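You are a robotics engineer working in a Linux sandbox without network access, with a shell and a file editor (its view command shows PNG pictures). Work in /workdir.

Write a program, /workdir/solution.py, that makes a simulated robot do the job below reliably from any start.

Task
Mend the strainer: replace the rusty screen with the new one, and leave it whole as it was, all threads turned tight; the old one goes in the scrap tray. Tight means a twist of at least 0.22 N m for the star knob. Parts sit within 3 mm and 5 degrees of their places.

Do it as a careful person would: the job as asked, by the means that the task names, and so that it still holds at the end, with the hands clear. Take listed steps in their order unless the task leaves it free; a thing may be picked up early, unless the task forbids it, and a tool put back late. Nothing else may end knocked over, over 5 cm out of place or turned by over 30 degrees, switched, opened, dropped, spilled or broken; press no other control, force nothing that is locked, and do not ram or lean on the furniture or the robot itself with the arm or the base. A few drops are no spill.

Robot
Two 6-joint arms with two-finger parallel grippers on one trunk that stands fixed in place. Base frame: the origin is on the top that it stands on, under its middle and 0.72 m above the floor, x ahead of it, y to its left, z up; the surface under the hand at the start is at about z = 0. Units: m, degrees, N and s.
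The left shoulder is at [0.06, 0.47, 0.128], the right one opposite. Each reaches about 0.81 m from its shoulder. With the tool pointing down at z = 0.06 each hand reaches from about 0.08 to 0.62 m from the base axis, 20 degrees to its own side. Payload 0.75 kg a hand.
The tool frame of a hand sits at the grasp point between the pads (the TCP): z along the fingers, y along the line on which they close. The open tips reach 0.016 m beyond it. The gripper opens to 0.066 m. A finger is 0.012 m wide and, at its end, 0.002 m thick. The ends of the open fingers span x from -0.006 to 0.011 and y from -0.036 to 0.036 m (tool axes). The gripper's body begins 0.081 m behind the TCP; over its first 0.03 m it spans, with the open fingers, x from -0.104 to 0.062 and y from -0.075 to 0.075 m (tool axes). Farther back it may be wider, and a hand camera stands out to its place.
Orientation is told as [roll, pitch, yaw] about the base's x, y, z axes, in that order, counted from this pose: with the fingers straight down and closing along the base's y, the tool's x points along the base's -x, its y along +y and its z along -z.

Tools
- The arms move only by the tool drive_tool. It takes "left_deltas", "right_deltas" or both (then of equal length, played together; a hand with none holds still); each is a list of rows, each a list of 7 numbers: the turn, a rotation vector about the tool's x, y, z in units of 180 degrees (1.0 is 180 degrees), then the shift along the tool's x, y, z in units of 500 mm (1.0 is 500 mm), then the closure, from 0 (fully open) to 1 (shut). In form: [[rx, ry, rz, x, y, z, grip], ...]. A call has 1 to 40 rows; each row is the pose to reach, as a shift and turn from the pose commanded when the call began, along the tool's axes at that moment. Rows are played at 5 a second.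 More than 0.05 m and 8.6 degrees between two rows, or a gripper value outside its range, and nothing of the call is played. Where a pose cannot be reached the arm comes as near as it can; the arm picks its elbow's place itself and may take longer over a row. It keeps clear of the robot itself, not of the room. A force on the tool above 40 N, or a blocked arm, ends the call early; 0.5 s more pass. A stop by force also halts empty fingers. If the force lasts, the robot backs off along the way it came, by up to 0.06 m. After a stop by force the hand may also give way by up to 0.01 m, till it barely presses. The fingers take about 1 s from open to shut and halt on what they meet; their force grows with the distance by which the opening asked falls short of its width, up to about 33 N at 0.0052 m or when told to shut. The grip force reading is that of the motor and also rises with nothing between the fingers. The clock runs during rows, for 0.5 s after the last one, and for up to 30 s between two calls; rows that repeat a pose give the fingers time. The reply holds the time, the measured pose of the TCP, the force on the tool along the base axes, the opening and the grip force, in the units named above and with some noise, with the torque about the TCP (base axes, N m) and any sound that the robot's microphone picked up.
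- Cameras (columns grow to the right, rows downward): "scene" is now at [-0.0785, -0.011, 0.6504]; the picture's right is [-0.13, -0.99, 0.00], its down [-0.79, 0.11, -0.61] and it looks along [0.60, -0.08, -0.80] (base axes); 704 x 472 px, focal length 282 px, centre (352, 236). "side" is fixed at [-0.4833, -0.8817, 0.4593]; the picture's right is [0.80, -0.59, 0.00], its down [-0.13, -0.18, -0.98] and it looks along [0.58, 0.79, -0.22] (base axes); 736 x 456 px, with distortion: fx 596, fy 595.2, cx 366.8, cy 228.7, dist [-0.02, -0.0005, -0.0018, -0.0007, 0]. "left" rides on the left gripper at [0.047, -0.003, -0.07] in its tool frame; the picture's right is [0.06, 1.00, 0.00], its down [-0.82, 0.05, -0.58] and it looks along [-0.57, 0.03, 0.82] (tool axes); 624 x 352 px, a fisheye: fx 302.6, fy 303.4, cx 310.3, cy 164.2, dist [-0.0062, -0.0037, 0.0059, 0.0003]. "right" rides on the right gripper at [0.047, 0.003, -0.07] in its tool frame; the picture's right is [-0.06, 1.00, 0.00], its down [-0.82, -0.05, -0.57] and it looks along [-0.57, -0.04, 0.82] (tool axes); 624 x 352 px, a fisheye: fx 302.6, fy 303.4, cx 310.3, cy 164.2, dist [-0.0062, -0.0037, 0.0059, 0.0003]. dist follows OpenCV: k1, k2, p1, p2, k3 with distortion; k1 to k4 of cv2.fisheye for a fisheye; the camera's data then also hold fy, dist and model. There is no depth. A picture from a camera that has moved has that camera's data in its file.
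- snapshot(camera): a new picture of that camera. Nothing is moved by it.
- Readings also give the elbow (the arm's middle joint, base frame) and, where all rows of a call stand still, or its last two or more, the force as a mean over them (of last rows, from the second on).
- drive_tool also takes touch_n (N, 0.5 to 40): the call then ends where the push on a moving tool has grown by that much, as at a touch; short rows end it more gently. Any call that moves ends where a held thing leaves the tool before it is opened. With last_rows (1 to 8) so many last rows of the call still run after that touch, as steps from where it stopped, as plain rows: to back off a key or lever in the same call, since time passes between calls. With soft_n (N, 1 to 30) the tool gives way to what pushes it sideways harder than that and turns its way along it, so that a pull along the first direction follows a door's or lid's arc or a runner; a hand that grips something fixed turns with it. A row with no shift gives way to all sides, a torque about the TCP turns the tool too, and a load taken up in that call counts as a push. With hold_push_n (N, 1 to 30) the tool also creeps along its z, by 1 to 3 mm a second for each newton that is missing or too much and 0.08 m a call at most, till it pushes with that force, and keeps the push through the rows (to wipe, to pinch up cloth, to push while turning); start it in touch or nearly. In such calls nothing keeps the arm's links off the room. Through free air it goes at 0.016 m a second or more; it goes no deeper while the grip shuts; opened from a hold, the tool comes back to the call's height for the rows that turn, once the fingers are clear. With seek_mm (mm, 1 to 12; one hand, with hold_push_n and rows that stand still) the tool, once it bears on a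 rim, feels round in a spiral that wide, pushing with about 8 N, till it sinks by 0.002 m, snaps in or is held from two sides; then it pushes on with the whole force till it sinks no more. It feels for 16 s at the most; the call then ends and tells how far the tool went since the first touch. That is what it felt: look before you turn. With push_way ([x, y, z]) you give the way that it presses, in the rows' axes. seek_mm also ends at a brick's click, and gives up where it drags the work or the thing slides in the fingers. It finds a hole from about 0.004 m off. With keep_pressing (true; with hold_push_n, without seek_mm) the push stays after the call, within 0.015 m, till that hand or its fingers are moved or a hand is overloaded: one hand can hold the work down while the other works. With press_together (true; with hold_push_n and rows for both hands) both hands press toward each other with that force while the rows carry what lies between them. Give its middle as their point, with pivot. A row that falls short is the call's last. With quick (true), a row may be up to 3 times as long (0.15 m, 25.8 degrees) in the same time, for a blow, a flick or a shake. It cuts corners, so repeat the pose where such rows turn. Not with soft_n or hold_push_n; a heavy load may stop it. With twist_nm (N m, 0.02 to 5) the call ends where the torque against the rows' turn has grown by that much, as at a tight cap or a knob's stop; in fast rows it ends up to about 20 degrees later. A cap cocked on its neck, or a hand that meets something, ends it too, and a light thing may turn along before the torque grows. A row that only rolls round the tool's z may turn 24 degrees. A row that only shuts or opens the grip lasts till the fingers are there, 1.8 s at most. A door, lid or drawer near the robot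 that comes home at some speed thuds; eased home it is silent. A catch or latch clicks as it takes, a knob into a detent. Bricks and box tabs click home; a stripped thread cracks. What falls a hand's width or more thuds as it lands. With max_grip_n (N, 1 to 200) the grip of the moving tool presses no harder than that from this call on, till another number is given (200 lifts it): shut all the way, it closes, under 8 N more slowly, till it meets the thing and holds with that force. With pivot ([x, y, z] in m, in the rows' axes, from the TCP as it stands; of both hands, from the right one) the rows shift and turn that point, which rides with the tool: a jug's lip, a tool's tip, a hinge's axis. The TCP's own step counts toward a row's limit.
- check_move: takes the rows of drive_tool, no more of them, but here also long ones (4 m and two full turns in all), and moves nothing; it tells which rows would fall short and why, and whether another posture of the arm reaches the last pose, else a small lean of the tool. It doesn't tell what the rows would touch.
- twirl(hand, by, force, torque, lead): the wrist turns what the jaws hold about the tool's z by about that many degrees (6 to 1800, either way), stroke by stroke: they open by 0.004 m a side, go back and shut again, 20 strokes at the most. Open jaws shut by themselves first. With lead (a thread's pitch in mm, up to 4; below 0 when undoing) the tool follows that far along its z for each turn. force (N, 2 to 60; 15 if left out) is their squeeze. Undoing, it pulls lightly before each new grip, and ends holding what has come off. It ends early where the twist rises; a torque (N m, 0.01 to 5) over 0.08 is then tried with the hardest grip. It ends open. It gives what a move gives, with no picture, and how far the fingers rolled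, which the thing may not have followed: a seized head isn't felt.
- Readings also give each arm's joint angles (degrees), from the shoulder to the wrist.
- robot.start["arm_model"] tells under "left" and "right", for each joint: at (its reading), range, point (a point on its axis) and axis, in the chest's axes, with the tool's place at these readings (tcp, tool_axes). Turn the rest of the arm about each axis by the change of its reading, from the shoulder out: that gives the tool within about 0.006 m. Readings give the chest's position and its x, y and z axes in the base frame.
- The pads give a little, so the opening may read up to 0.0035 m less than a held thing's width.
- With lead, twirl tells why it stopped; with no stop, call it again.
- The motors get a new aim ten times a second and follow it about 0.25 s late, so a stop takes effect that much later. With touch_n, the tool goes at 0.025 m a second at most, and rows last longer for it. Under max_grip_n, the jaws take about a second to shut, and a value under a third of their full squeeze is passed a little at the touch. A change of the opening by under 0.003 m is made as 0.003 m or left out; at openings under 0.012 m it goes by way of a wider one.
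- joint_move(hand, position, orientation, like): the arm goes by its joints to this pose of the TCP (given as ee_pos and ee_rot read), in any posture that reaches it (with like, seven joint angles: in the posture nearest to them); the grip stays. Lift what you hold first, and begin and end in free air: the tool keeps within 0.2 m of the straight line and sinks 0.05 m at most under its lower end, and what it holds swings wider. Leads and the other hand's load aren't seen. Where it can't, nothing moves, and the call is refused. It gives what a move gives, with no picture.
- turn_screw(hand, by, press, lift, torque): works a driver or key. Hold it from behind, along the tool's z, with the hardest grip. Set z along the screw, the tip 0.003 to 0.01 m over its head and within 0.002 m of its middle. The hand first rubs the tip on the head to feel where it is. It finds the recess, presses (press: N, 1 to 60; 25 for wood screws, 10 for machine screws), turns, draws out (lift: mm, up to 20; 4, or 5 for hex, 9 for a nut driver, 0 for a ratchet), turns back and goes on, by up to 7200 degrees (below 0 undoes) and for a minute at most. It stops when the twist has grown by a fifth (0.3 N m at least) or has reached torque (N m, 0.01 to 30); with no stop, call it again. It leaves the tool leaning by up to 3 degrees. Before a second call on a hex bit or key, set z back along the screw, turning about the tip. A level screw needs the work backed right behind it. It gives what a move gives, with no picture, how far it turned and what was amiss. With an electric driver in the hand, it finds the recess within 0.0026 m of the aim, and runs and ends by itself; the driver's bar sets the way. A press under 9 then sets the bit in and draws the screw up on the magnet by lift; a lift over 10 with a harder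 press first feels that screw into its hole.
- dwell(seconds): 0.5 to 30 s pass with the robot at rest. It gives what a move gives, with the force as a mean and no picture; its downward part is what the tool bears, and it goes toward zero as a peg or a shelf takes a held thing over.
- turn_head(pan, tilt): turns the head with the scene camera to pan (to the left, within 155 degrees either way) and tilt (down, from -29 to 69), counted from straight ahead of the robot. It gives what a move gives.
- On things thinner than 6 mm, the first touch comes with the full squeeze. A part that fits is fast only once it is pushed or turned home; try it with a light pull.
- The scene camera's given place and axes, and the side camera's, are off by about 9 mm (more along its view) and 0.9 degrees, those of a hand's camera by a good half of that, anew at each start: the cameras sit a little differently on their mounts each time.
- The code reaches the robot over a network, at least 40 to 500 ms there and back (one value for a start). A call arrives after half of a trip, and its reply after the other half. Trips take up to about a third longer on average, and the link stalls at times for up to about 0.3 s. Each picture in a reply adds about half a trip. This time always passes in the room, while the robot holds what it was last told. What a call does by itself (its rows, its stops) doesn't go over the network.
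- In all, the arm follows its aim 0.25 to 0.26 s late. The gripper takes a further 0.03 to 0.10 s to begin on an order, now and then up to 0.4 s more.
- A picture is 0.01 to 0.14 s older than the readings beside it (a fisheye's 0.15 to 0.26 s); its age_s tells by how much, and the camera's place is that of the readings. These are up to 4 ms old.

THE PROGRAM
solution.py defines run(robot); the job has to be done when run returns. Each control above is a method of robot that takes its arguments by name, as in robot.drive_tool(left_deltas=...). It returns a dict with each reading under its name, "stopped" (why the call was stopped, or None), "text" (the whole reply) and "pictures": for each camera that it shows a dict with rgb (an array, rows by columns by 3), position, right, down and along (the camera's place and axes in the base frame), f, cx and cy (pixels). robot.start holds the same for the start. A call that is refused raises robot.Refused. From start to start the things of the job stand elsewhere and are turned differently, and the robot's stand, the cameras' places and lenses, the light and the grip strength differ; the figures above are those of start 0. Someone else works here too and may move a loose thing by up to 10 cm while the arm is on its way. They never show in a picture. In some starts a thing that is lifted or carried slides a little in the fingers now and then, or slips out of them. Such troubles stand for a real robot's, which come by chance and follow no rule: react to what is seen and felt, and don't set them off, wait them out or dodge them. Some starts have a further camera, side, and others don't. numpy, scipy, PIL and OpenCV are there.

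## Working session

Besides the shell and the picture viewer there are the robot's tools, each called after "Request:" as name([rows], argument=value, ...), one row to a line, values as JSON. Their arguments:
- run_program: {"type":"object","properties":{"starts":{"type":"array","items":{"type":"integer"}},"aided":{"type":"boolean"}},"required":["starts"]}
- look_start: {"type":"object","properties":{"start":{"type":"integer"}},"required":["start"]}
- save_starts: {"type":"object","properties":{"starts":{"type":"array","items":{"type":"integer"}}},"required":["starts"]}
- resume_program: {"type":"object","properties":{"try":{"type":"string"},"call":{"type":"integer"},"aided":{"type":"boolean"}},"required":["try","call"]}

Start 0 reads:
clock: 0.0
left_ee_pos: [0.2755, 0.2227, 0.3257]
left_ee_rot: [0.5, 0.4, 0.0]
left_ft_force: [-0.2, 0.6, -0.4]
left_torque: [-0.03, 0.01, -0.03]
left_width: 0.066
left_gripper_force: 0.1
left_joint angles: [48.9, -2.6, 0.0, 74.2, 0.0, 109.1, 48.8]
left_elbow: [0.0899, 0.436, 0.4298]
right_ee_pos: [0.2867, -0.047, 0.2787]
right_ee_rot: [-0.7, 0.3, 0.1]
right_ft_force: [0.6, 0.3, 0.6]
right_torque: [-0.01, 0.01, -0.03]
right_width: 0.066
right_gripper_force: 0.1
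right_joint angles: [61.8, 32.9, 0.0, 31.3, 0.0, 116.7, 61.7]
right_elbow: [0.161, -0.282, 0.3481]
chest position: [-0.0001, 0.0001, 0.128]
chest axes: [[1.0, 0.0004, 0.0], [-0.0004, 1.0, 0.0], [0.0, 0.0, 1.0]]
head pan, tilt: [-7.7, 52.7]
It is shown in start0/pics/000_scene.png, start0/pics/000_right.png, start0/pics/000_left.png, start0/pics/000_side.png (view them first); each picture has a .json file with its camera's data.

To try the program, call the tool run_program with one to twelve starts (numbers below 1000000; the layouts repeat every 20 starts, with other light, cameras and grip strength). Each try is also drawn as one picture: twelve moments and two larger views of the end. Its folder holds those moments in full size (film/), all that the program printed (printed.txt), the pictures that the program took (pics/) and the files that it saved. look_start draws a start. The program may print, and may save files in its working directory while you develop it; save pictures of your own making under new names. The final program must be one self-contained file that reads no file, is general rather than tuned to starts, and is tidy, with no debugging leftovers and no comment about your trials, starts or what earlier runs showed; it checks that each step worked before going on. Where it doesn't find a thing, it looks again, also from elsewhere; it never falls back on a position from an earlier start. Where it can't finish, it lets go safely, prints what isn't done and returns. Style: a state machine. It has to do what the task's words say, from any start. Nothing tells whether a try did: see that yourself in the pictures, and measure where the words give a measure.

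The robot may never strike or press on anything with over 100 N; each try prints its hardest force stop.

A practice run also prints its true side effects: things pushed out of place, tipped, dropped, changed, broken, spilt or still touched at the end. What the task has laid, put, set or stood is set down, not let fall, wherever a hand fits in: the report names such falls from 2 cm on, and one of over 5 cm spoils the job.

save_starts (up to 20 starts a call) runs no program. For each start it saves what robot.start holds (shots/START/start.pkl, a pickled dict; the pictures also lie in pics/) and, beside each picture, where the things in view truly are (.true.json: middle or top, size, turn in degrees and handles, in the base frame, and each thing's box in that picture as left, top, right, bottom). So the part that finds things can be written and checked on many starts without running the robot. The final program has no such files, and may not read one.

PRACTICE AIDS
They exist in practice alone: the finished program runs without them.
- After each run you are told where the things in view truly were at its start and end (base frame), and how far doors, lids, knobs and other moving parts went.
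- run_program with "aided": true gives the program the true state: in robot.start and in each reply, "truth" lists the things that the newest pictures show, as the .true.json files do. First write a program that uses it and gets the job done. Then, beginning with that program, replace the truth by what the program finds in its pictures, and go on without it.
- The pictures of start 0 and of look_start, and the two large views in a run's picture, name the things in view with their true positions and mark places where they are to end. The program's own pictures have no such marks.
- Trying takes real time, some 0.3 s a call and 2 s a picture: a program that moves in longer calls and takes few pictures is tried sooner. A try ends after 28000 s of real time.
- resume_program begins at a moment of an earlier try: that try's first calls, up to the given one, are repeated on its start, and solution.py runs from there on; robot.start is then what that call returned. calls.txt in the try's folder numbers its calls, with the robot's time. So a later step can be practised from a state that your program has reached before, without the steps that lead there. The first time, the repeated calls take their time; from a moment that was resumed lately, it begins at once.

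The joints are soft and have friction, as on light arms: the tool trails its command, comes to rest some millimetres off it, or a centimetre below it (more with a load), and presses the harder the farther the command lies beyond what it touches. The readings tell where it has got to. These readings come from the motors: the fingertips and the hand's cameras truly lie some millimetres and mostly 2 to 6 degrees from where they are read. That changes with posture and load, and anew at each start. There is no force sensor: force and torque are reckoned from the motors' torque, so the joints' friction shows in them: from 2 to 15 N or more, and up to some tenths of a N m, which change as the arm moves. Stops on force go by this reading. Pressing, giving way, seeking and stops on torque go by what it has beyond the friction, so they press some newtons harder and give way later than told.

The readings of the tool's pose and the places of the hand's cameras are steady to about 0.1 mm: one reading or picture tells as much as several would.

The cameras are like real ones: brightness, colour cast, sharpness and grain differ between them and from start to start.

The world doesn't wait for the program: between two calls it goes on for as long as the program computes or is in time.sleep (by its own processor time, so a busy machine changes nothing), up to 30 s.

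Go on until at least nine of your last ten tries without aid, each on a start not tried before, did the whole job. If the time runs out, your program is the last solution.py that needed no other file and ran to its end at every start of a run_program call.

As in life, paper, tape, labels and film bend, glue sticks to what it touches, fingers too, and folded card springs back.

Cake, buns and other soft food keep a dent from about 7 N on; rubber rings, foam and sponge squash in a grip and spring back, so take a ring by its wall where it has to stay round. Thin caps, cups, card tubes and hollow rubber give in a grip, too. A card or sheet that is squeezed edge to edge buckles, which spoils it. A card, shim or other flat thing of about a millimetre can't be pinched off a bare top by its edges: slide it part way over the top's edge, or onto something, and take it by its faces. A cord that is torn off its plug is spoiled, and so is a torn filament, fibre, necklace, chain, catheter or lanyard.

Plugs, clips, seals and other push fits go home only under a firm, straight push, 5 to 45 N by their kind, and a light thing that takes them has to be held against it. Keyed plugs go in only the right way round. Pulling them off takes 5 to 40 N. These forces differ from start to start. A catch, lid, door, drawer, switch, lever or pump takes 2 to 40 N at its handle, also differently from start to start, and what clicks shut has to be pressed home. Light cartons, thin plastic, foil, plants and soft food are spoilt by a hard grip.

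```bash
cd /workdir; ls -laR . | head -50; for f in start0/pics/*.json; do echo $f; cat $f; echo; done; nproc; free -g; python3 -c "import cv2, scipy, numpy, sys; print(cv2.__version__, scipy.__version__, numpy.__version__, sys.version)"
```

```text
.:
total 16
drwxr-xr-x  4 agent agent 4096 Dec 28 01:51 .
drwxr-xr-x 22 root  root  4096 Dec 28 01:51 ..
drwxr-xr-x  2 agent agent 4096 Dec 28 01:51 pics
drwxr-xr-x  3 agent agent 4096 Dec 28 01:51 start0

./pics:
total 8
drwxr-xr-x 2 agent agent 4096 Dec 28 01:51 .
drwxr-xr-x 4 agent agent 4096 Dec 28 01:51 ..

./start0:
total 12
drwxr-xr-x 3 agent agent 4096 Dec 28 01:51 .
drwxr-xr-x 4 agent agent 4096 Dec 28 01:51 ..
drwxr-xr-x 2 agent agent 4096 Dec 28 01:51 pics

./start0/pics:
total 1668
drwxr-xr-x 2 agent agent   4096 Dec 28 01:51 .
drwxr-xr-x 3 agent agent   4096 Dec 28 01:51 ..
-rw-r--r-- 1 agent agent    273 Jan  1  1970 000_left.json
-rw-r--r-- 1 agent agent 363265 Jan  1  1970 000_left.png
-rw-r--r-- 1 agent agent    276 Jan  1  1970 000_right.json
-rw-r--r-- 1 agent agent 271777 Jan  1  1970 000_right.png
-rw-r--r-- 1 agent agent    198 Jan  1  1970 000_scene.json
-rw-r--r-- 1 agent agent 533272 Jan  1  1970 000_scene.png
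-rw-r--r-- 1 agent agent    279 Jan  1  1970 000_side.json
-rw-r--r-- 1 agent agent 506039 Jan  1  1970 000_side.png
start0/pics/000_left.json
{"position": [0.2292, 0.2191, 0.3954], "right": [-0.06, 0.9982, 0.0079], "down": [0.8207, 0.0447, 0.5696], "along": [0.5682, 0.0407, -0.8219], "f": 302.6, "cx": 310.3, "cy": 164.2, "fy": 303.4, "dist": [-0.0062, -0.0037, 0.0059, 0.0003], "model": "fisheye", "age_s": 0.221}
start0/pics/000_right.json
{"position": [0.2397, -0.0433, 0.3487], "right": [0.0586, 0.9982, -0.0134], "down": [0.8201, -0.0405, 0.5709], "along": [0.5693, -0.0444, -0.821], "f": 302.6, "cx": 310.3, "cy": 164.2, "fy": 303.4, "dist": [-0.0062, -0.0037, 0.0059, 0.0003], "model": "fisheye", "age_s": 0.25}
start0/pics/000_scene.json
{"position": [-0.0785, -0.011, 0.6504], "right": [-0.1331, -0.9911, 0.0], "down": [-0.788, 0.1058, -0.6065], "along": [0.6011, -0.0807, -0.7951], "f": 282.3, "cx": 352.0, "cy": 236.0, "age_s": 0.02}
start0/pics/000_side.json
{"position": [-0.4833, -0.8817, 0.4593], "right": [0.8049, -0.5934, 0.0], "down": [-0.1309, -0.1775, -0.9754], "along": [0.5788, 0.7851, -0.2205], "f": 596.0, "cx": 366.8, "cy": 228.7, "fy": 595.2, "dist": [-0.02, -0.0005, -0.0018, -0.0007, 0], "model": "radial", "age_s": 0.066}
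2
               total        used        free      shared  buff/cache   available
Mem:               3           0           3           0           0           3
Swap:              0           0           0
4.12.0 1.16.1 2.3.5 3.13.15 (main, Aug  5 2026, 12:25:43) [GCC 15.3.0]
```

View /workdir/start0/pics/000_scene.png

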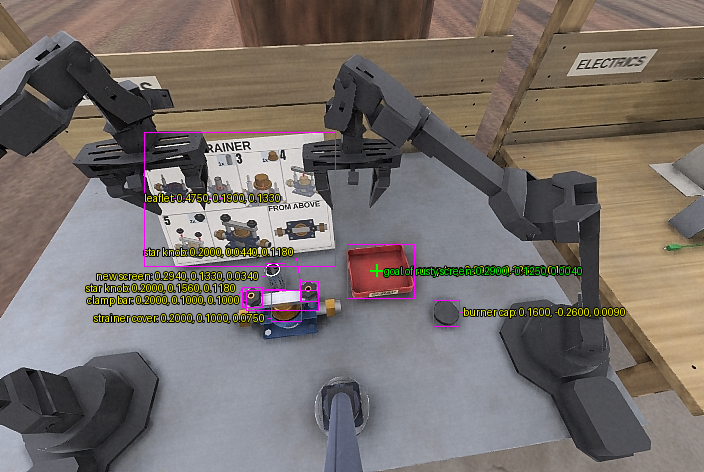

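View /workdir/start0/pics/000_right.png

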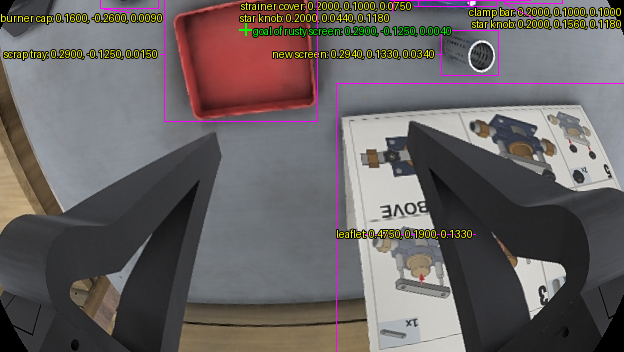

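View /workdir/start0/pics/000_left.png

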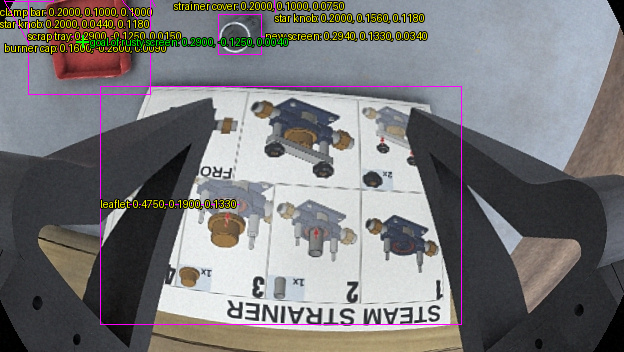

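View /workdir/start0/pics/000_side.png

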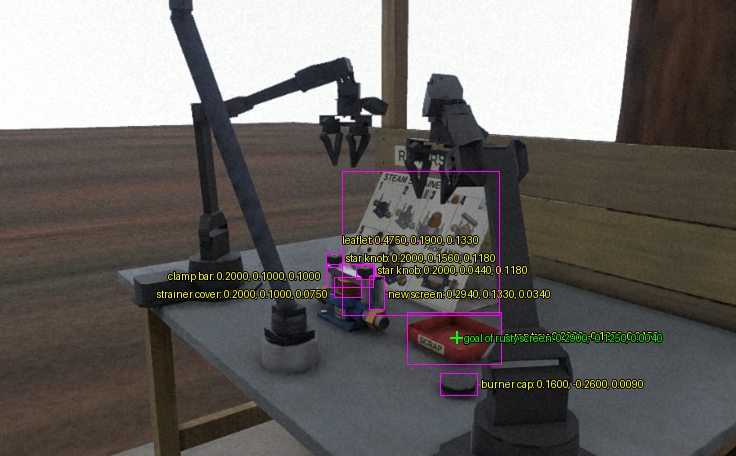

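Request:
save_starts(starts=[0,1,2,3,4,5,6,7,8,9,10,11,12,13,14,15,16,17,18,19])

```text
shots/0: start.pkl, pics/000_scene.true.json, pics/000_right.true.json, pics/000_left.true.json, pics/000_side.true.json
shots/1: start.pkl, pics/000_scene.true.json, pics/000_right.true.json, pics/000_left.true.json, pics/000_side.true.json
shots/2: start.pkl, pics/000_scene.true.json, pics/000_right.true.json, pics/000_left.true.json, pics/000_side.true.json
shots/3: start.pkl, pics/000_scene.true.json, pics/000_right.true.json, pics/000_left.true.json, pics/000_side.true.json
shots/4: start.pkl, pics/000_scene.true.json, pics/000_right.true.json, pics/000_left.true.json, pics/000_side.true.json
shots/5: start.pkl, pics/000_scene.true.json, pics/000_right.true.json, pics/000_left.true.json, pics/000_side.true.json
shots/6: start.pkl, pics/000_scene.true.json, pics/000_right.true.json, pics/000_left.true.json, pics/000_side.true.json
shots/7: start.pkl, pics/000_scene.true.json, pics/000_right.true.json, pics/000_left.true.json, pics/000_side.true.json
shots/8: start.pkl, pics/000_scene.true.json, pics/000_right.true.json, pics/000_left.true.json, pics/000_side.true.json
shots/9: start.pkl, pics/000_scene.true.json, pics/000_right.true.json, pics/000_left.true.json, pics/000_side.true.json
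shots/10: start.pkl, pics/000_scene.true.json, pics/000_right.true.json, pics/000_left.true.json, pics/000_side.true.json
shots/11: start.pkl, pics/000_scene.true.json, pics/000_right.true.json, pics/000_left.true.json, pics/000_side.true.json
shots/12: start.pkl, pics/000_scene.true.json, pics/000_right.true.json, pics/000_left.true.json, pics/000_side.true.json
shots/13: start.pkl, pics/000_scene.true.json, pics/000_right.true.json, pics/000_left.true.json, pics/000_side.true.json
shots/14: start.pkl, pics/000_scene.true.json, pics/000_right.true.json, pics/000_left.true.json, pics/000_side.true.json
shots/15: start.pkl, pics/000_scene.true.json, pics/000_right.true.json, pics/000_left.true.json, pics/000_side.true.json
shots/16: start.pkl, pics/000_scene.true.json, pics/000_right.true.json, pics/000_left.true.json, pics/000_side.true.json
shots/17: start.pkl, pics/000_scene.true.json, pics/000_right.true.json, pics/000_left.true.json, pics/000_side.true.json
shots/18: start.pkl, pics/000_scene.true.json, pics/000_right.true.json, pics/000_left.true.json, pics/000_side.true.json
shots/19: start.pkl, pics/000_scene.true.json, pics/000_right.true.json, pics/000_left.true.json, pics/000_side.true.json
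```

```bash
cd /workdir; ls shots/0 shots/0/pics; cat shots/0/pics/000_scene.true.json; echo; python3 -c "
import pickle, numpy as np, pprint
d=pickle.load(open('shots/0/start.pkl','rb'))
for k,v in d.items():
    if k=='pictures':
        for c,p in v.items(): print(c,{a:(b.shape if a=='rgb' else b) for a,b in p.items()})
    else: print(k,':',); pprint.pprint(v,width=200)
"
```

```text
shots/0:
pics
start.pkl

shots/0/pics:
000_left.json
000_left.png
000_left.true.json
000_right.json
000_right.png
000_right.true.json
000_scene.json
000_scene.png
000_scene.true.json
000_side.json
000_side.png
000_side.true.json
{"time_s": 0.0, "things": [{"name": "new screen", "centre": [0.294, 0.133, 0.034], "size": [0.035, 0.035, 0.067], "yaw": -38.0, "tilt": 0, "foot_top_z": [0.0, 0.067], "box": [265, 263, 285, 289]}, {"name": "strainer cover", "centre": [0.2, 0.1, 0.075], "size": [0.064, 0.064, 0.037], "yaw": -90.0, "tilt": 0, "foot_top_z": [0.056, 0.093], "box": [271, 290, 301, 321]}, {"name": "clamp bar", "centre": [0.2, 0.1, 0.1], "size": [0.144, 0.025, 0.014], "yaw": -90.0, "tilt": 0, "foot_top_z": [0.093, 0.107], "box": [246, 290, 318, 310]}, {"name": "star knob", "centre": [0.2, 0.156, 0.118], "size": [0.037, 0.032, 0.023], "yaw": -90.0, "tilt": 0, "foot_top_z": [0.107, 0.13], "box": [242, 287, 262, 307]}, {"name": "star knob", "centre": [0.2, 0.044, 0.118], "size": [0.037, 0.032, 0.023], "yaw": -90.0, "tilt": 0, "foot_top_z": [0.107, 0.13], "box": [300, 281, 318, 301]}, {"name": "scrap tray", "top": [0.29, -0.125, 0.004], "size": [0.144, 0.124], "yaw": -90.0}, {"name": "scrap tray", "centre": [0.29, -0.125, 0.015], "size": [0.15, 0.13, 0.03], "yaw": -90.0, "tilt": 0, "foot_top_z": [0.0, 0.03], "box": [347, 244, 414, 298]}, {"name": "leaflet", "centre": [0.475, 0.19, 0.133],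 "size": [0.42, 0.193, 0.265], "yaw": -89.0, "tilt": 0, "foot_top_z": [0.0, 0.265], "box": [144, 132, 335, 266]}, {"name": "burner cap", "centre": [0.16, -0.26, 0.009], "size": [0.058, 0.058, 0.017], "yaw": -102.0, "tilt": 0, "foot_top_z": [0.0, 0.017], "box": [433, 300, 459, 326]}]}
stopped :
None
text :
('clock: 0.0\n'
 'left_ee_pos: [0.2755, 0.2227, 0.3257]\n'
 'left_ee_rot: [0.5, 0.4, 0.0]\n'
 'left_ft_force: [-0.2, 0.6, -0.4]\n'
 'left_torque: [-0.03, 0.01, -0.03]\n'
 'left_width: 0.066\n'
 'left_gripper_force: 0.1\n'
 'left_joint angles: [48.9, -2.6, 0.0, 74.2, 0.0, 109.1, 48.8]\n'
 'left_elbow: [0.0899, 0.436, 0.4298]\n'
 'right_ee_pos: [0.2867, -0.047, 0.2787]\n'
 'right_ee_rot: [-0.7, 0.3, 0.1]\n'
 'right_ft_force: [0.6, 0.3, 0.6]\n'
 'right_torque: [-0.01, 0.01, -0.03]\n'
 'right_width: 0.066\n'
 'right_gripper_force: 0.1\n'
 'right_joint angles: [61.8, 32.9, 0.0, 31.3, 0.0, 116.7, 61.7]\n'
 'right_elbow: [0.161, -0.282, 0.3481]\n'
 'chest position: [-0.0001, 0.0001, 0.128]\n'
 'chest axes: [[1.0, 0.0004, 0.0], [-0.0004, 1.0, 0.0], [0.0, 0.0, 1.0]]\n'
 'head pan, tilt: [-7.7, 52.7]')
clock :
0.0
left_ee_pos :
[0.2755, 0.2227, 0.3257]
left_ee_rot :
[0.5, 0.4, 0.0]
left_ft_force :
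[-0.2, 0.6, -0.4]
left_torque :
[-0.03, 0.01, -0.03]
left_width :
0.066
left_gripper_force :
0.1
left_joint angles :
[48.9, -2.6, 0.0, 74.2, 0.0, 109.1, 48.8]
left_elbow :
[0.0899, 0.436, 0.4298]
right_ee_pos :
[0.2867, -0.047, 0.2787]
right_ee_rot :
[-0.7, 0.3, 0.1]
right_ft_force :
[0.6, 0.3, 0.6]
right_torque :
[-0.01, 0.01, -0.03]
right_width :
0.066
right_gripper_force :
0.1
right_joint angles :
[61.8, 32.9, 0.0, 31.3, 0.0, 116.7, 61.7]
right_elbow :
[0.161, -0.282, 0.3481]
chest position :
[-0.0001, 0.0001, 0.128]
chest axes :
[[1.0, 0.0004, 0.0], [-0.0004, 1.0, 0.0], [0.0, 0.0, 1.0]]
head pan, tilt :
[-7.7, 52.7]
scene {'position': array([-0.0785, -0.011 ,  0.6504]), 'right': array([-0.1331, -0.9911,  0.    ]), 'down': array([-0.788 ,  0.1058, -0.6065]), 'along': array([ 0.6011, -0.0807, -0.7951]), 'f': 282.3, 'cx': 352.0, 'cy': 236.0, 'age_s': 0.02, 'rgb': (472, 704, 3)}
right {'position': array([ 0.2397, -0.0433,  0.3487]), 'right': array([ 0.0586,  0.9982, -0.0134]), 'down': array([ 0.8201, -0.0405,  0.5709]), 'along': array([ 0.5693, -0.0444, -0.821 ]), 'f': 302.6, 'cx': 310.3, 'cy': 164.2, 'fy': 303.4, 'dist': array([-0.0062, -0.0037,  0.0059,  0.0003]), 'model': 'fisheye', 'age_s': 0.25, 'rgb': (352, 624, 3)}
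left {'position': array([0.2292, 0.2191, 0.3954]), 'right': array([-0.06  ,  0.9982,  0.0079]), 'down': array([0.8207, 0.0447, 0.5696]), 'along': array([ 0.5682,  0.0407, -0.8219]), 'f': 302.6, 'cx': 310.3, 'cy': 164.2, 'fy': 303.4, 'dist': array([-0.0062, -0.0037,  0.0059,  0.0003]), 'model': 'fisheye', 'age_s': 0.221, 'rgb': (352, 624, 3)}
side {'position': array([-0.4833, -0.8817,  0.4593]), 'right': array([ 0.8049, -0.5934,  0.    ]), 'down': array([-0.1309, -0.1775, -0.9754]), 'along': array([ 0.5788,  0.7851, -0.2205]), 'f': 596.0, 'cx': 366.8, 'cy': 228.7, 'fy': 595.2, 'dist': array([-0.02  , -0.0005, -0.0018, -0.0007,  0.    ]), 'model': 'radial', 'age_s': 0.066, 'rgb': (456, 736, 3)}
arm_model :
{'left': {'at': [48.89, -2.63, 0.01, 74.16, 0.03, 109.09, 48.83],
          'axis': [[0.0, 0.0, -1.0], [0.7535, 0.6575, 0.0], [0.0, 0.0, 0.0], [0.7535, 0.6575, 0.0], [-0.6236, 0.7147, -0.3167], [0.7536, 0.6573, -0.0005], [0.0076, -0.0079, 0.9999]],
          'point': [[0.06, 0.47, -0.048], [0.06, 0.47, 0.0], [0.06, 0.47, 0.0], [0.0901, 0.4355, 0.3024], [0.2148, 0.2926, 0.3658], [0.2772, 0.2211, 0.3975], [0.2764, 0.2219, 0.2927]],
          'range': [[-175.0, 175.0], [-104.0, 70.0], [0.0, 0.0], [2.0, 178.0], [-175.0, 175.0], [-105.0, 126.0], [-175.0, 175.0]],
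          'slides': [False, False, False, False, False, False, False],
          'tcp': [0.2757, 0.2227, 0.1977],
          'tool_axes': [[-1.0, 0.0005, 0.0068], [0.0005, 1.0, 0.0079], [-0.0068, 0.0079, -0.9999]]},
 'right': {'at': [61.83, 32.88, 0.0, 31.26, -0.02, 116.68, 61.73],
           'axis': [[0.0, 0.0, 1.0], [-0.8816, 0.4721, 0.0], [0.0, 0.0, 0.0], [-0.8816, 0.4721, 0.0], [0.4248, 0.7933, 0.4362], [-0.8815, 0.4722, -0.0004], [-0.0064, -0.0128, -0.9999]],
           'point': [[0.06, -0.47, -0.048], [0.06, -0.47, 0.0], [0.06, -0.47, 0.0], [0.1605, -0.2823, 0.2196], [0.2455, -0.1237, 0.3069], [0.2879, -0.0444, 0.3505], [0.2873, -0.0457, 0.2458]],
           'range': [[-175.0, 175.0], [-104.0, 70.0], [0.0, 0.0], [2.0, 178.0], [-175.0, 175.0], [-105.0, 126.0], [-175.0, 175.0]],
           'slides': [False, False, False, False, False, False, False],
           'tcp': [0.2867, -0.0469, 0.1508],
           'tool_axes': [[-1.0, -0.0007, 0.0056], [-0.0008, 0.9999, -0.0128], [-0.0056, -0.0128, -0.9999]]}}
```

```bash
cd /workdir; python3 -c "
import json,glob,pickle
for s in range(20):
    d=pickle.load(open(f'shots/{s}/start.pkl','rb'))
    print('== start',s,d['left_ee_pos'],d['right_ee_pos'],d['chest position'],d['chest axes'][0],d['head pan, tilt'],d['pictures']['scene']['position'],d['pictures']['scene']['f'],d['pictures']['scene']['rgb'].shape, d['pictures']['left']['rgb'].shape, d['pictures']['left']['f'], list(d['pictures']), d['arm_model']['left']['point'][0], d['arm_model']['right']['point'][0])
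    seen=set()
    for f in glob.glob(f'shots/{s}/pics/*.true.json'):
        for t in json.load(open(f))['things']:
            key=(t['name'],tuple(t.get('centre',t.get('top'))))
            if key in seen: continue
            seen.add(key)
            if 'centre' in t: print('   ',t['name'],t['centre'],t['size'],t['yaw'],t.get('foot_top_z'))
"
```

```text
== start 0 [0.2755, 0.2227, 0.3257] [0.2867, -0.047, 0.2787] [-0.0001, 0.0001, 0.128] [1.0, 0.0004, 0.0] [-7.7, 52.7] [-0.0785 -0.011   0.6504] 282.3 (472, 704, 3) (352, 624, 3) 302.6 ['scene', 'right', 'left', 'side'] [0.06, 0.47, -0.048] [0.06, -0.47, -0.048]
    new screen [0.294, 0.133, 0.034] [0.035, 0.035, 0.067] -38.0 [0.0, 0.067]
    strainer cover [0.2, 0.1, 0.075] [0.064, 0.064, 0.037] -90.0 [0.056, 0.093]
    clamp bar [0.2, 0.1, 0.1] [0.144, 0.025, 0.014] -90.0 [0.093, 0.107]
    star knob [0.2, 0.156, 0.118] [0.037, 0.032, 0.023] -90.0 [0.107, 0.13]
    star knob [0.2, 0.044, 0.118] [0.037, 0.032, 0.023] -90.0 [0.107, 0.13]
    scrap tray [0.29, -0.125, 0.015] [0.15, 0.13, 0.03] -90.0 [0.0, 0.03]
    leaflet [0.475, 0.19, 0.133] [0.42, 0.193, 0.265] -89.0 [0.0, 0.265]
    burner cap [0.16, -0.26, 0.009] [0.058, 0.058, 0.017] -102.0 [0.0, 0.017]
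== start 1 [0.2591, 0.1308, 0.3019] [0.3154, -0.1614, 0.2805] [-0.0, 0.0, 0.128] [1.0, 0.0004, 0.0] [7.2, 66.1] [-0.096   0.008   0.6332] 335.5 (472, 704, 3) (352, 624, 3) 302.6 ['scene', 'right', 'left', 'side'] [0.06, 0.47, -0.048] [0.06, -0.47, -0.048]
    new screen [0.061, 0.196, 0.034] [0.035, 0.035, 0.067] -41.0 [0.0, 0.067]
    strainer cover [0.2, 0.0, 0.075] [0.064, 0.064, 0.037] -90.0 [0.056, 0.093]
    clamp bar [0.2, 0.0, 0.1] [0.144, 0.025, 0.014] -90.0 [0.093, 0.107]
    star knob [0.2, 0.056, 0.118] [0.037, 0.032, 0.023] -90.0 [0.107, 0.13]
    star knob [0.2, -0.056, 0.118] [0.037, 0.032, 0.023] -90.0 [0.107, 0.13]
    leaflet [0.412, 0.128, 0.133] [0.42, 0.193, 0.265] -73.0 [0.0, 0.265]
    scrap tray [0.29, -0.225, 0.015] [0.15, 0.13, 0.03] -90.0 [0.0, 0.03]
    burner cap [0.16, -0.36, 0.009] [0.058, 0.058, 0.017] -102.0 [0.0, 0.017]
== start 2 [0.3023, 0.4326, 0.2816] [0.3005, -0.4699, 0.3256] [-0.0, -0.0001, 0.1281] [1.0, 0.0, 0.0] [8.4, 59.2] [-0.0866  0.0108  0.6415] 314.3 (472, 704, 3) (352, 624, 3) 302.6 ['scene', 'right', 'left', 'side'] [0.06, 0.47, -0.048] [0.06, -0.47, -0.048]
    new screen [0.237, 0.174, 0.034] [0.035, 0.035, 0.067] 94.0 [0.0, 0.067]
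    strainer cover [0.1, 0.1, 0.075] [0.064, 0.064, 0.037] -90.0 [0.056, 0.093]
    clamp bar [0.1, 0.1, 0.1] [0.144, 0.025, 0.014] -90.0 [0.093, 0.107]
    star knob [0.1, 0.156, 0.118] [0.037, 0.032, 0.023] -90.0 [0.107, 0.13]
    star knob [0.1, 0.044, 0.118] [0.037, 0.032, 0.023] -90.0 [0.107, 0.13]
    leaflet [0.415, 0.122, 0.133] [0.42, 0.193, 0.265] -78.0 [0.0, 0.265]
    burner cap [0.06, -0.26, 0.009] [0.058, 0.058, 0.017] -102.0 [0.0, 0.017]
== start 3 [0.2689, 0.2311, 0.3345] [0.2871, -0.0432, 0.2792] [-0.0001, 0.0, 0.1281] [1.0, 0.0, 0.0] [7.0, 64.0] [-0.0929  0.0082  0.6357] 264.1 (472, 704, 3) (352, 624, 3) 302.6 ['scene', 'right', 'left', 'side'] [0.06, 0.47, -0.048] [0.06, -0.47, -0.048]
    new screen [0.143, 0.006, 0.034] [0.035, 0.035, 0.067] 136.0 [0.0, 0.067]
    strainer cover [0.2, 0.1, 0.075] [0.064, 0.064, 0.037] -90.0 [0.056, 0.093]
    clamp bar [0.2, 0.1, 0.1] [0.144, 0.025, 0.014] -90.0 [0.093, 0.107]
    star knob [0.2, 0.156, 0.118] [0.037, 0.032, 0.023] -90.0 [0.107, 0.13]
    star knob [0.2, 0.044, 0.118] [0.037, 0.032, 0.023] -90.0 [0.107, 0.13]
    scrap tray [0.29, -0.125, 0.015] [0.15, 0.13, 0.03] -90.0 [0.0, 0.03]
    leaflet [0.454, 0.208, 0.133] [0.42, 0.193, 0.265] -102.0 [0.0, 0.265]
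    burner cap [0.16, -0.26, 0.009] [0.058, 0.058, 0.017] -102.0 [0.0, 0.017]
== start 4 [0.3757, 0.4304, 0.2816] [0.3003, -0.4699, 0.3263] [-0.0001, 0.0, 0.128] [1.0, 0.0, 0.0] [2.1, 64.0] [-0.0925  0.0024  0.6356] 277.3 (472, 704, 3) (352, 624, 3) 302.6 ['scene', 'right', 'left', 'side'] [0.06, 0.47, -0.048] [0.06, -0.47, -0.048]
    new screen [0.176, 0.016, 0.034] [0.035, 0.035, 0.067] -131.0 [0.0, 0.067]
    strainer cover [0.1, 0.1, 0.075] [0.064, 0.064, 0.037] -90.0 [0.056, 0.093]
    clamp bar [0.1, 0.1, 0.1] [0.144, 0.025, 0.014] -90.0 [0.093, 0.107]
    star knob [0.1, 0.156, 0.118] [0.037, 0.032, 0.023] -90.0 [0.107, 0.13]
    star knob [0.1, 0.044, 0.118] [0.037, 0.032, 0.023] -90.0 [0.107, 0.13]
    leaflet [0.381, 0.197, 0.133] [0.42, 0.193, 0.265] -94.0 [0.0, 0.265]
    burner cap [0.06, -0.26, 0.009] [0.058, 0.058, 0.017] -102.0 [0.0, 0.017]
== start 5 [0.3119, 0.2798, 0.3387] [0.3002, -0.4698, 0.3262] [-0.0002, 0.0, 0.1278] [1.0, 0.0, 0.0] [3.8, 64.7] [-0.0937  0.0044  0.6348] 310.2 (472, 704, 3) (352, 624, 3) 302.6 ['scene', 'right', 'left', 'side'] [0.06, 0.47, -0.048] [0.06, -0.47, -0.048]
    new screen [0.13, 0.221, 0.034] [0.035, 0.035, 0.067] 79.0 [0.0, 0.067]
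    strainer cover [0.15, 0.05, 0.075] [0.064, 0.064, 0.037] -90.0 [0.056, 0.093]
    clamp bar [0.15, 0.05, 0.1] [0.144, 0.025, 0.014] -90.0 [0.093, 0.107]
    star knob [0.15, 0.106, 0.118] [0.037, 0.032, 0.023] -90.0 [0.107, 0.13]
    star knob [0.15, -0.006, 0.118] [0.037, 0.032, 0.023] -90.0 [0.107, 0.13]
    leaflet [0.428, 0.103, 0.133] [0.42, 0.193, 0.265] -93.0 [0.0, 0.265]
    burner cap [0.11, -0.31, 0.009] [0.058, 0.058, 0.017] -102.0 [0.0, 0.017]
    scrap tray [0.24, -0.175, 0.015] [0.15, 0.13, 0.03] -90.0 [0.0, 0.03]
== start 6 [0.2962, 0.2961, 0.3506] [0.3006, -0.47, 0.3265] [-0.0001, -0.0002, 0.1279] [1.0, 0.0, 0.0] [3.6, 56.9] [-0.0831  0.0048  0.6445] 263.9 (472, 704, 3) (352, 624, 3) 302.6 ['scene', 'right', 'left', 'side'] [0.06, 0.47, -0.048] [0.06, -0.47, -0.048]
    new screen [0.165, 0.168, 0.034] [0.035, 0.035, 0.067] 9.0 [0.0, 0.067]
    strainer cover [0.1, 0.05, 0.075] [0.064, 0.064, 0.037] -90.0 [0.056, 0.093]
    clamp bar [0.1, 0.05, 0.1] [0.144, 0.025, 0.014] -90.0 [0.093, 0.107]
    star knob [0.1, 0.106, 0.118] [0.037, 0.032, 0.023] -90.0 [0.107, 0.13]
    star knob [0.1, -0.006, 0.118] [0.037, 0.032, 0.023] -90.0 [0.107, 0.13]
    leaflet [0.331, 0.158, 0.133] [0.42, 0.193, 0.265] -83.0 [0.0, 0.265]
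    burner cap [0.06, -0.31, 0.009] [0.058, 0.058, 0.017] -102.0 [0.0, 0.017]
    scrap tray [0.19, -0.175, 0.015] [0.15, 0.13, 0.03] -90.0 [0.0, 0.03]
== start 7 [0.3972, 0.4432, 0.2808] [0.3002, -0.4703, 0.3263] [0.0001, 0.0001, 0.1281] [1.0, 0.0, 0.0] [-19.2, 58.4] [-0.089  -0.0247  0.6426] 278.7 (472, 704, 3) (352, 624, 3) 302.6 ['scene', 'right', 'left', 'side'] [0.06, 0.47, -0.048] [0.06, -0.47, -0.048]
    new screen [0.081, 0.118, 0.034] [0.035, 0.035, 0.067] -120.0 [0.0, 0.067]
    strainer cover [0.2, 0.1, 0.075] [0.064, 0.064, 0.037] -90.0 [0.056, 0.093]
    clamp bar [0.2, 0.1, 0.1] [0.144, 0.025, 0.014] -90.0 [0.093, 0.107]
    star knob [0.2, 0.156, 0.118] [0.037, 0.032, 0.023] -90.0 [0.107, 0.13]
    star knob [0.2, 0.044, 0.118] [0.037, 0.032, 0.023] -90.0 [0.107, 0.13]
    burner cap [0.16, -0.26, 0.009] [0.058, 0.058, 0.017] -102.0 [0.0, 0.017]
    leaflet [0.496, 0.088, 0.133] [0.42, 0.193, 0.265] -84.0 [0.0, 0.265]
== start 8 [0.3064, 0.1785, 0.2807] [0.3183, -0.1562, 0.28] [0.0, 0.0001, 0.1279] [1.0, 0.0, 0.0] [-6.7, 50.2] [-0.0756 -0.0099  0.654 ] 327.0 (472, 704, 3) (352, 624, 3) 302.6 ['scene', 'right', 'left', 'side'] [0.06, 0.47, -0.048] [0.06, -0.47, -0.048]
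    new screen [0.232, 0.284, 0.034] [0.035, 0.035, 0.067] 98.0 [0.0, 0.067]
    strainer cover [0.2, 0.0, 0.075] [0.064, 0.064, 0.037] -90.0 [0.056, 0.093]
    clamp bar [0.2, 0.0, 0.1] [0.144, 0.025, 0.014] -90.0 [0.093, 0.107]
    star knob [0.2, 0.056, 0.118] [0.037, 0.032, 0.023] -90.0 [0.107, 0.13]
    star knob [0.2, -0.056, 0.118] [0.037, 0.032, 0.023] -90.0 [0.107, 0.13]
    scrap tray [0.29, -0.225, 0.015] [0.15, 0.13, 0.03] -90.0 [0.0, 0.03]
    leaflet [0.494, 0.037, 0.133] [0.42, 0.193, 0.265] -93.0 [0.0, 0.265]
    burner cap [0.16, -0.36, 0.009] [0.058, 0.058, 0.017] -102.0 [0.0, 0.017]
== start 9 [0.2947, 0.2983, 0.3202] [0.288, -0.0374, 0.2788] [-0.0, 0.0, 0.1282] [1.0, 0.0, 0.0] [21.9, 55.0] [-0.0863  0.0296  0.6471] 295.5 (472, 704, 3) (352, 624, 3) 302.6 ['scene', 'right', 'left', 'side'] [0.06, 0.47, -0.048] [0.06, -0.47, -0.048]
    new screen [0.114, 0.105, 0.034] [0.035, 0.035, 0.067] -67.0 [0.0, 0.067]
    strainer cover [0.2, 0.1, 0.075] [0.064, 0.064, 0.037] -90.0 [0.056, 0.093]
    clamp bar [0.2, 0.1, 0.1] [0.144, 0.025, 0.014] -90.0 [0.093, 0.107]
    star knob [0.2, 0.156, 0.118] [0.037, 0.032, 0.023] -90.0 [0.107, 0.13]
    star knob [0.2, 0.044, 0.118] [0.037, 0.032, 0.023] -90.0 [0.107, 0.13]
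    scrap tray [0.29, -0.125, 0.015] [0.15, 0.13, 0.03] -90.0 [0.0, 0.03]
    leaflet [0.506, 0.099, 0.133] [0.42, 0.193, 0.265] -97.0 [0.0, 0.265]
    burner cap [0.16, -0.26, 0.009] [0.058, 0.058, 0.017] -102.0 [0.0, 0.017]
== start 10 [0.303, 0.1843, 0.3174] [0.28, -0.0765, 0.2795] [-0.0, 0.0, 0.1282] [1.0, 0.0004, 0.0] [-12.6, 62.4] [-0.0919 -0.0152  0.6375] 348.4 (472, 704, 3) (352, 624, 3) 302.6 ['scene', 'right', 'left', 'side'] [0.06, 0.47, -0.048] [0.06, -0.47, -0.048]
    new screen [0.257, 0.165, 0.034] [0.035, 0.035, 0.067] -11.0 [0.0, 0.067]
    strainer cover [0.2, 0.05, 0.075] [0.064, 0.064, 0.037] -90.0 [0.056, 0.093]
    clamp bar [0.2, 0.05, 0.1] [0.144, 0.025, 0.014] -90.0 [0.093, 0.107]
    star knob [0.2, 0.106, 0.118] [0.037, 0.032, 0.023] -90.0 [0.107, 0.13]
    star knob [0.2, -0.006, 0.118] [0.037, 0.032, 0.023] -90.0 [0.107, 0.13]
    scrap tray [0.29, -0.175, 0.015] [0.15, 0.13, 0.03] -90.0 [0.0, 0.03]
    leaflet [0.496, 0.052, 0.133] [0.42, 0.193, 0.265] -93.0 [0.0, 0.265]
    burner cap [0.16, -0.31, 0.009] [0.058, 0.058, 0.017] -102.0 [0.0, 0.017]
== start 11 [0.2973, 0.1936, 0.3127] [0.2848, -0.0553, 0.2788] [0.0, 0.0001, 0.1281] [1.0, 0.0004, 0.0] [2.3, 64.9] [-0.0937  0.0027  0.6345] 346.5 (472, 704, 3) (352, 624, 3) 302.6 ['scene', 'right', 'left', 'side'] [0.06, 0.47, -0.048] [0.06, -0.47, -0.048]
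    new screen [0.089, 0.189, 0.034] [0.035, 0.035, 0.067] -154.0 [0.0, 0.067]
    strainer cover [0.15, 0.05, 0.075] [0.064, 0.064, 0.037] -90.0 [0.056, 0.093]
    clamp bar [0.15, 0.05, 0.1] [0.144, 0.025, 0.014] -90.0 [0.093, 0.107]
    star knob [0.15, 0.106, 0.118] [0.037, 0.032, 0.023] -90.0 [0.107, 0.13]
    star knob [0.15, -0.006, 0.118] [0.037, 0.032, 0.023] -90.0 [0.107, 0.13]
    leaflet [0.454, -0.069, 0.133] [0.42, 0.193, 0.265] -85.0 [0.0, 0.265]
    scrap tray [0.24, -0.175, 0.015] [0.15, 0.13, 0.03] -90.0 [0.0, 0.03]
    burner cap [0.11, -0.31, 0.009] [0.058, 0.058, 0.017] -102.0 [0.0, 0.017]
== start 12 [0.3094, 0.1725, 0.2803] [0.274, -0.0955, 0.2798] [-0.0, 0.0003, 0.1281] [1.0, 0.0004, 0.0] [2.1, 56.0] [-0.0819  0.0029  0.6458] 339.4 (472, 704, 3) (352, 624, 3) 302.6 ['scene', 'right', 'left', 'side'] [0.06, 0.47, -0.048] [0.06, -0.47, -0.048]
    new screen [0.294, 0.024, 0.034] [0.035, 0.035, 0.067] 110.0 [0.0, 0.067]
    strainer cover [0.2, 0.05, 0.075] [0.064, 0.064, 0.037] -90.0 [0.056, 0.093]
    clamp bar [0.2, 0.05, 0.1] [0.144, 0.025, 0.014] -90.0 [0.093, 0.107]
    star knob [0.2, 0.106, 0.118] [0.037, 0.032, 0.023] -90.0 [0.107, 0.13]
    star knob [0.2, -0.006, 0.118] [0.037, 0.032, 0.023] -90.0 [0.107, 0.13]
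    scrap tray [0.29, -0.175, 0.015] [0.15, 0.13, 0.03] -90.0 [0.0, 0.03]
    leaflet [0.493, 0.062, 0.133] [0.42, 0.193, 0.265] -97.0 [0.0, 0.265]
    burner cap [0.16, -0.31, 0.009] [0.058, 0.058, 0.017] -102.0 [0.0, 0.017]
== start 13 [0.305, 0.2872, 0.3123] [0.3005, -0.4701, 0.3258] [0.0, 0.0001, 0.1279] [1.0, 0.0, 0.0] [-18.0, 68.8] [-0.1025 -0.0187  0.6302] 282.2 (472, 704, 3) (352, 624, 3) 302.6 ['scene', 'right', 'left', 'side'] [0.06, 0.47, -0.048] [0.06, -0.47, -0.048]
    new screen [0.12, 0.213, 0.034] [0.035, 0.035, 0.067] -5.0 [0.0, 0.067]
    strainer cover [0.15, 0.05, 0.075] [0.064, 0.064, 0.037] -90.0 [0.056, 0.093]
    clamp bar [0.15, 0.05, 0.1] [0.144, 0.025, 0.014] -90.0 [0.093, 0.107]
    star knob [0.15, 0.106, 0.118] [0.037, 0.032, 0.023] -90.0 [0.107, 0.13]
    star knob [0.15, -0.006, 0.118] [0.037, 0.032, 0.023] -90.0 [0.107, 0.13]
    leaflet [0.426, 0.118, 0.133] [0.42, 0.193, 0.265] -91.0 [0.0, 0.265]
    burner cap [0.11, -0.31, 0.009] [0.058, 0.058, 0.017] -102.0 [0.0, 0.017]
    scrap tray [0.24, -0.175, 0.015] [0.15, 0.13, 0.03] -90.0 [0.0, 0.03]
== start 14 [0.2714, 0.1025, 0.28] [0.3206, -0.1512, 0.2799] [0.0001, 0.0, 0.1279] [1.0, 0.0, 0.0] [-14.5, 66.4] [-0.0979 -0.016   0.6328] 277.2 (472, 704, 3) (352, 624, 3) 302.6 ['scene', 'right', 'left', 'side'] [0.06, 0.47, -0.048] [0.06, -0.47, -0.048]
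    new screen [0.346, 0.163, 0.034] [0.035, 0.035, 0.067] -25.0 [0.0, 0.067]
    strainer cover [0.2, 0.0, 0.075] [0.064, 0.064, 0.037] -90.0 [0.056, 0.093]
    clamp bar [0.2, 0.0, 0.1] [0.144, 0.025, 0.014] -90.0 [0.093, 0.107]
    star knob [0.2, 0.056, 0.118] [0.037, 0.032, 0.023] -90.0 [0.107, 0.13]
    star knob [0.2, -0.056, 0.118] [0.037, 0.032, 0.023] -90.0 [0.107, 0.13]
    leaflet [0.494, -0.104, 0.133] [0.42, 0.193, 0.265] -84.0 [0.0, 0.265]
    scrap tray [0.29, -0.225, 0.015] [0.15, 0.13, 0.03] -90.0 [0.0, 0.03]
    burner cap [0.16, -0.36, 0.009] [0.058, 0.058, 0.017] -102.0 [0.0, 0.017]
== start 15 [0.2973, 0.1933, 0.3046] [0.3003, -0.47, 0.3264] [-0.0, -0.0, 0.128] [1.0, 0.0, 0.0] [-14.3, 68.1] [-0.1004 -0.0152  0.6309] 273.9 (472, 704, 3) (352, 624, 3) 302.6 ['scene', 'right', 'left', 'side'] [0.06, 0.47, -0.048] [0.06, -0.47, -0.048]
    new screen [0.189, 0.239, 0.034] [0.035, 0.035, 0.067] 109.0 [0.0, 0.067]
    strainer cover [0.2, 0.05, 0.075] [0.064, 0.064, 0.037] -90.0 [0.056, 0.093]
    clamp bar [0.2, 0.05, 0.1] [0.144, 0.025, 0.014] -90.0 [0.093, 0.107]
    star knob [0.2, 0.106, 0.118] [0.037, 0.032, 0.023] -90.0 [0.107, 0.13]
    star knob [0.2, -0.006, 0.118] [0.037, 0.032, 0.023] -90.0 [0.107, 0.13]
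    leaflet [0.518, -0.025, 0.133] [0.42, 0.193, 0.265] -78.0 [0.0, 0.265]
    burner cap [0.16, -0.31, 0.009] [0.058, 0.058, 0.017] -102.0 [0.0, 0.017]
    scrap tray [0.29, -0.175, 0.015] [0.15, 0.13, 0.03] -90.0 [0.0, 0.03]
== start 16 [0.3181, 0.1571, 0.2798] [0.3263, -0.1378, 0.2799] [-0.0001, 0.0, 0.128] [1.0, 0.0, 0.0] [1.8, 60.4] [-0.0876  0.0023  0.64  ] 296.5 (472, 704, 3) (352, 624, 3) 302.6 ['scene', 'right', 'left', 'side'] [0.06, 0.47, -0.048] [0.06, -0.47, -0.048]
    new screen [0.302, 0.259, 0.034] [0.035, 0.035, 0.067] 169.0 [0.0, 0.067]
    strainer cover [0.2, 0.0, 0.075] [0.064, 0.064, 0.037] -90.0 [0.056, 0.093]
    clamp bar [0.2, 0.0, 0.1] [0.144, 0.025, 0.014] -90.0 [0.093, 0.107]
    star knob [0.2, 0.056, 0.118] [0.037, 0.032, 0.023] -90.0 [0.107, 0.13]
    star knob [0.2, -0.056, 0.118] [0.037, 0.032, 0.023] -90.0 [0.107, 0.13]
    leaflet [0.481, 0.106, 0.133] [0.42, 0.193, 0.265] -85.0 [0.0, 0.265]
    scrap tray [0.29, -0.225, 0.015] [0.15, 0.13, 0.03] -90.0 [0.0, 0.03]
    burner cap [0.16, -0.36, 0.009] [0.058, 0.058, 0.017] -102.0 [0.0, 0.017]
== start 17 [0.3274, 0.2611, 0.2811] [0.2879, -0.0377, 0.2813] [0.0, -0.0001, 0.1278] [1.0, 0.0, 0.0] [-12.6, 63.4] [-0.0933 -0.0149  0.6363] 302.3 (472, 704, 3) (352, 624, 3) 302.6 ['scene', 'right', 'left', 'side'] [0.06, 0.47, -0.048] [0.06, -0.47, -0.048]
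    new screen [0.222, 0.165, 0.034] [0.035, 0.035, 0.067] -12.0 [0.0, 0.067]
    strainer cover [0.15, 0.05, 0.075] [0.064, 0.064, 0.037] -90.0 [0.056, 0.093]
    clamp bar [0.15, 0.05, 0.1] [0.144, 0.025, 0.014] -90.0 [0.093, 0.107]
    star knob [0.15, 0.106, 0.118] [0.037, 0.032, 0.023] -90.0 [0.107, 0.13]
    star knob [0.15, -0.006, 0.118] [0.037, 0.032, 0.023] -90.0 [0.107, 0.13]
    leaflet [0.464, -0.013, 0.133] [0.42, 0.193, 0.265] -99.0 [0.0, 0.265]
    scrap tray [0.24, -0.175, 0.015] [0.15, 0.13, 0.03] -90.0 [0.0, 0.03]
    burner cap [0.11, -0.31, 0.009] [0.058, 0.058, 0.017] -102.0 [0.0, 0.017]
== start 18 [0.3209, 0.2691, 0.2818] [0.3004, -0.47, 0.3266] [-0.0001, -0.0001, 0.1279] [1.0, 0.0, 0.0] [-11.2, 67.1] [-0.0982 -0.0123  0.632 ] 332.8 (472, 704, 3) (352, 624, 3) 302.6 ['scene', 'right', 'left', 'side'] [0.06, 0.47, -0.048] [0.06, -0.47, -0.048]
    new screen [0.085, 0.121, 0.034] [0.035, 0.035, 0.067] 16.0 [0.0, 0.067]
    strainer cover [0.2, 0.1, 0.075] [0.064, 0.064, 0.037] -90.0 [0.056, 0.093]
    clamp bar [0.2, 0.1, 0.1] [0.144, 0.025, 0.014] -90.0 [0.093, 0.107]
    star knob [0.2, 0.156, 0.118] [0.037, 0.032, 0.023] -90.0 [0.107, 0.13]
    star knob [0.2, 0.044, 0.118] [0.037, 0.032, 0.023] -90.0 [0.107, 0.13]
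    leaflet [0.45, 0.233, 0.133] [0.42, 0.193, 0.265] -91.0 [0.0, 0.265]
    burner cap [0.16, -0.26, 0.009] [0.058, 0.058, 0.017] -102.0 [0.0, 0.017]
== start 19 [0.2785, 0.2187, 0.3064] [0.3002, -0.4703, 0.3261] [-0.0001, 0.0, 0.1281] [1.0, 0.0, 0.0] [13.1, 59.3] [-0.088   0.0167  0.6414] 269.8 (472, 704, 3) (352, 624, 3) 302.6 ['scene', 'right', 'left', 'side'] [0.06, 0.47, -0.048] [0.06, -0.47, -0.048]
    new screen [0.06, 0.099, 0.034] [0.035, 0.035, 0.067] 175.0 [0.0, 0.067]
    strainer cover [0.2, 0.1, 0.075] [0.064, 0.064, 0.037] -90.0 [0.056, 0.093]
    clamp bar [0.2, 0.1, 0.1] [0.144, 0.025, 0.014] -90.0 [0.093, 0.107]
    star knob [0.2, 0.156, 0.118] [0.037, 0.032, 0.023] -90.0 [0.107, 0.13]
    star knob [0.2, 0.044, 0.118] [0.037, 0.032, 0.023] -90.0 [0.107, 0.13]
    leaflet [0.501, 0.062, 0.133] [0.42, 0.193, 0.265] -86.0 [0.0, 0.265]
    burner cap [0.16, -0.26, 0.009] [0.058, 0.058, 0.017] -102.0 [0.0, 0.017]
```

```bash
cd /workdir; mkdir -p view; python3 -c "
import pickle,cv2,numpy as np
for g in range(4):
    ims=[]
    for s in range(g*5,g*5+5):
        d=pickle.load(open(f'shots/{s}/start.pkl','rb'))
        im=d['pictures']['scene']['rgb'][:,:,::-1].copy()
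        im=cv2.resize(im,(704,472))
        cv2.putText(im,str(s),(10,30),0,1,(0,255,255),2)
        ims.append(im)
    ims.append(np.zeros_like(ims[0]))
    cv2.imwrite(f'view/sc{g}.png',np.vstack([np.hstack(ims[i:i+2]) for i in (0,2,4)]))
"
```

```text
(no output)
```

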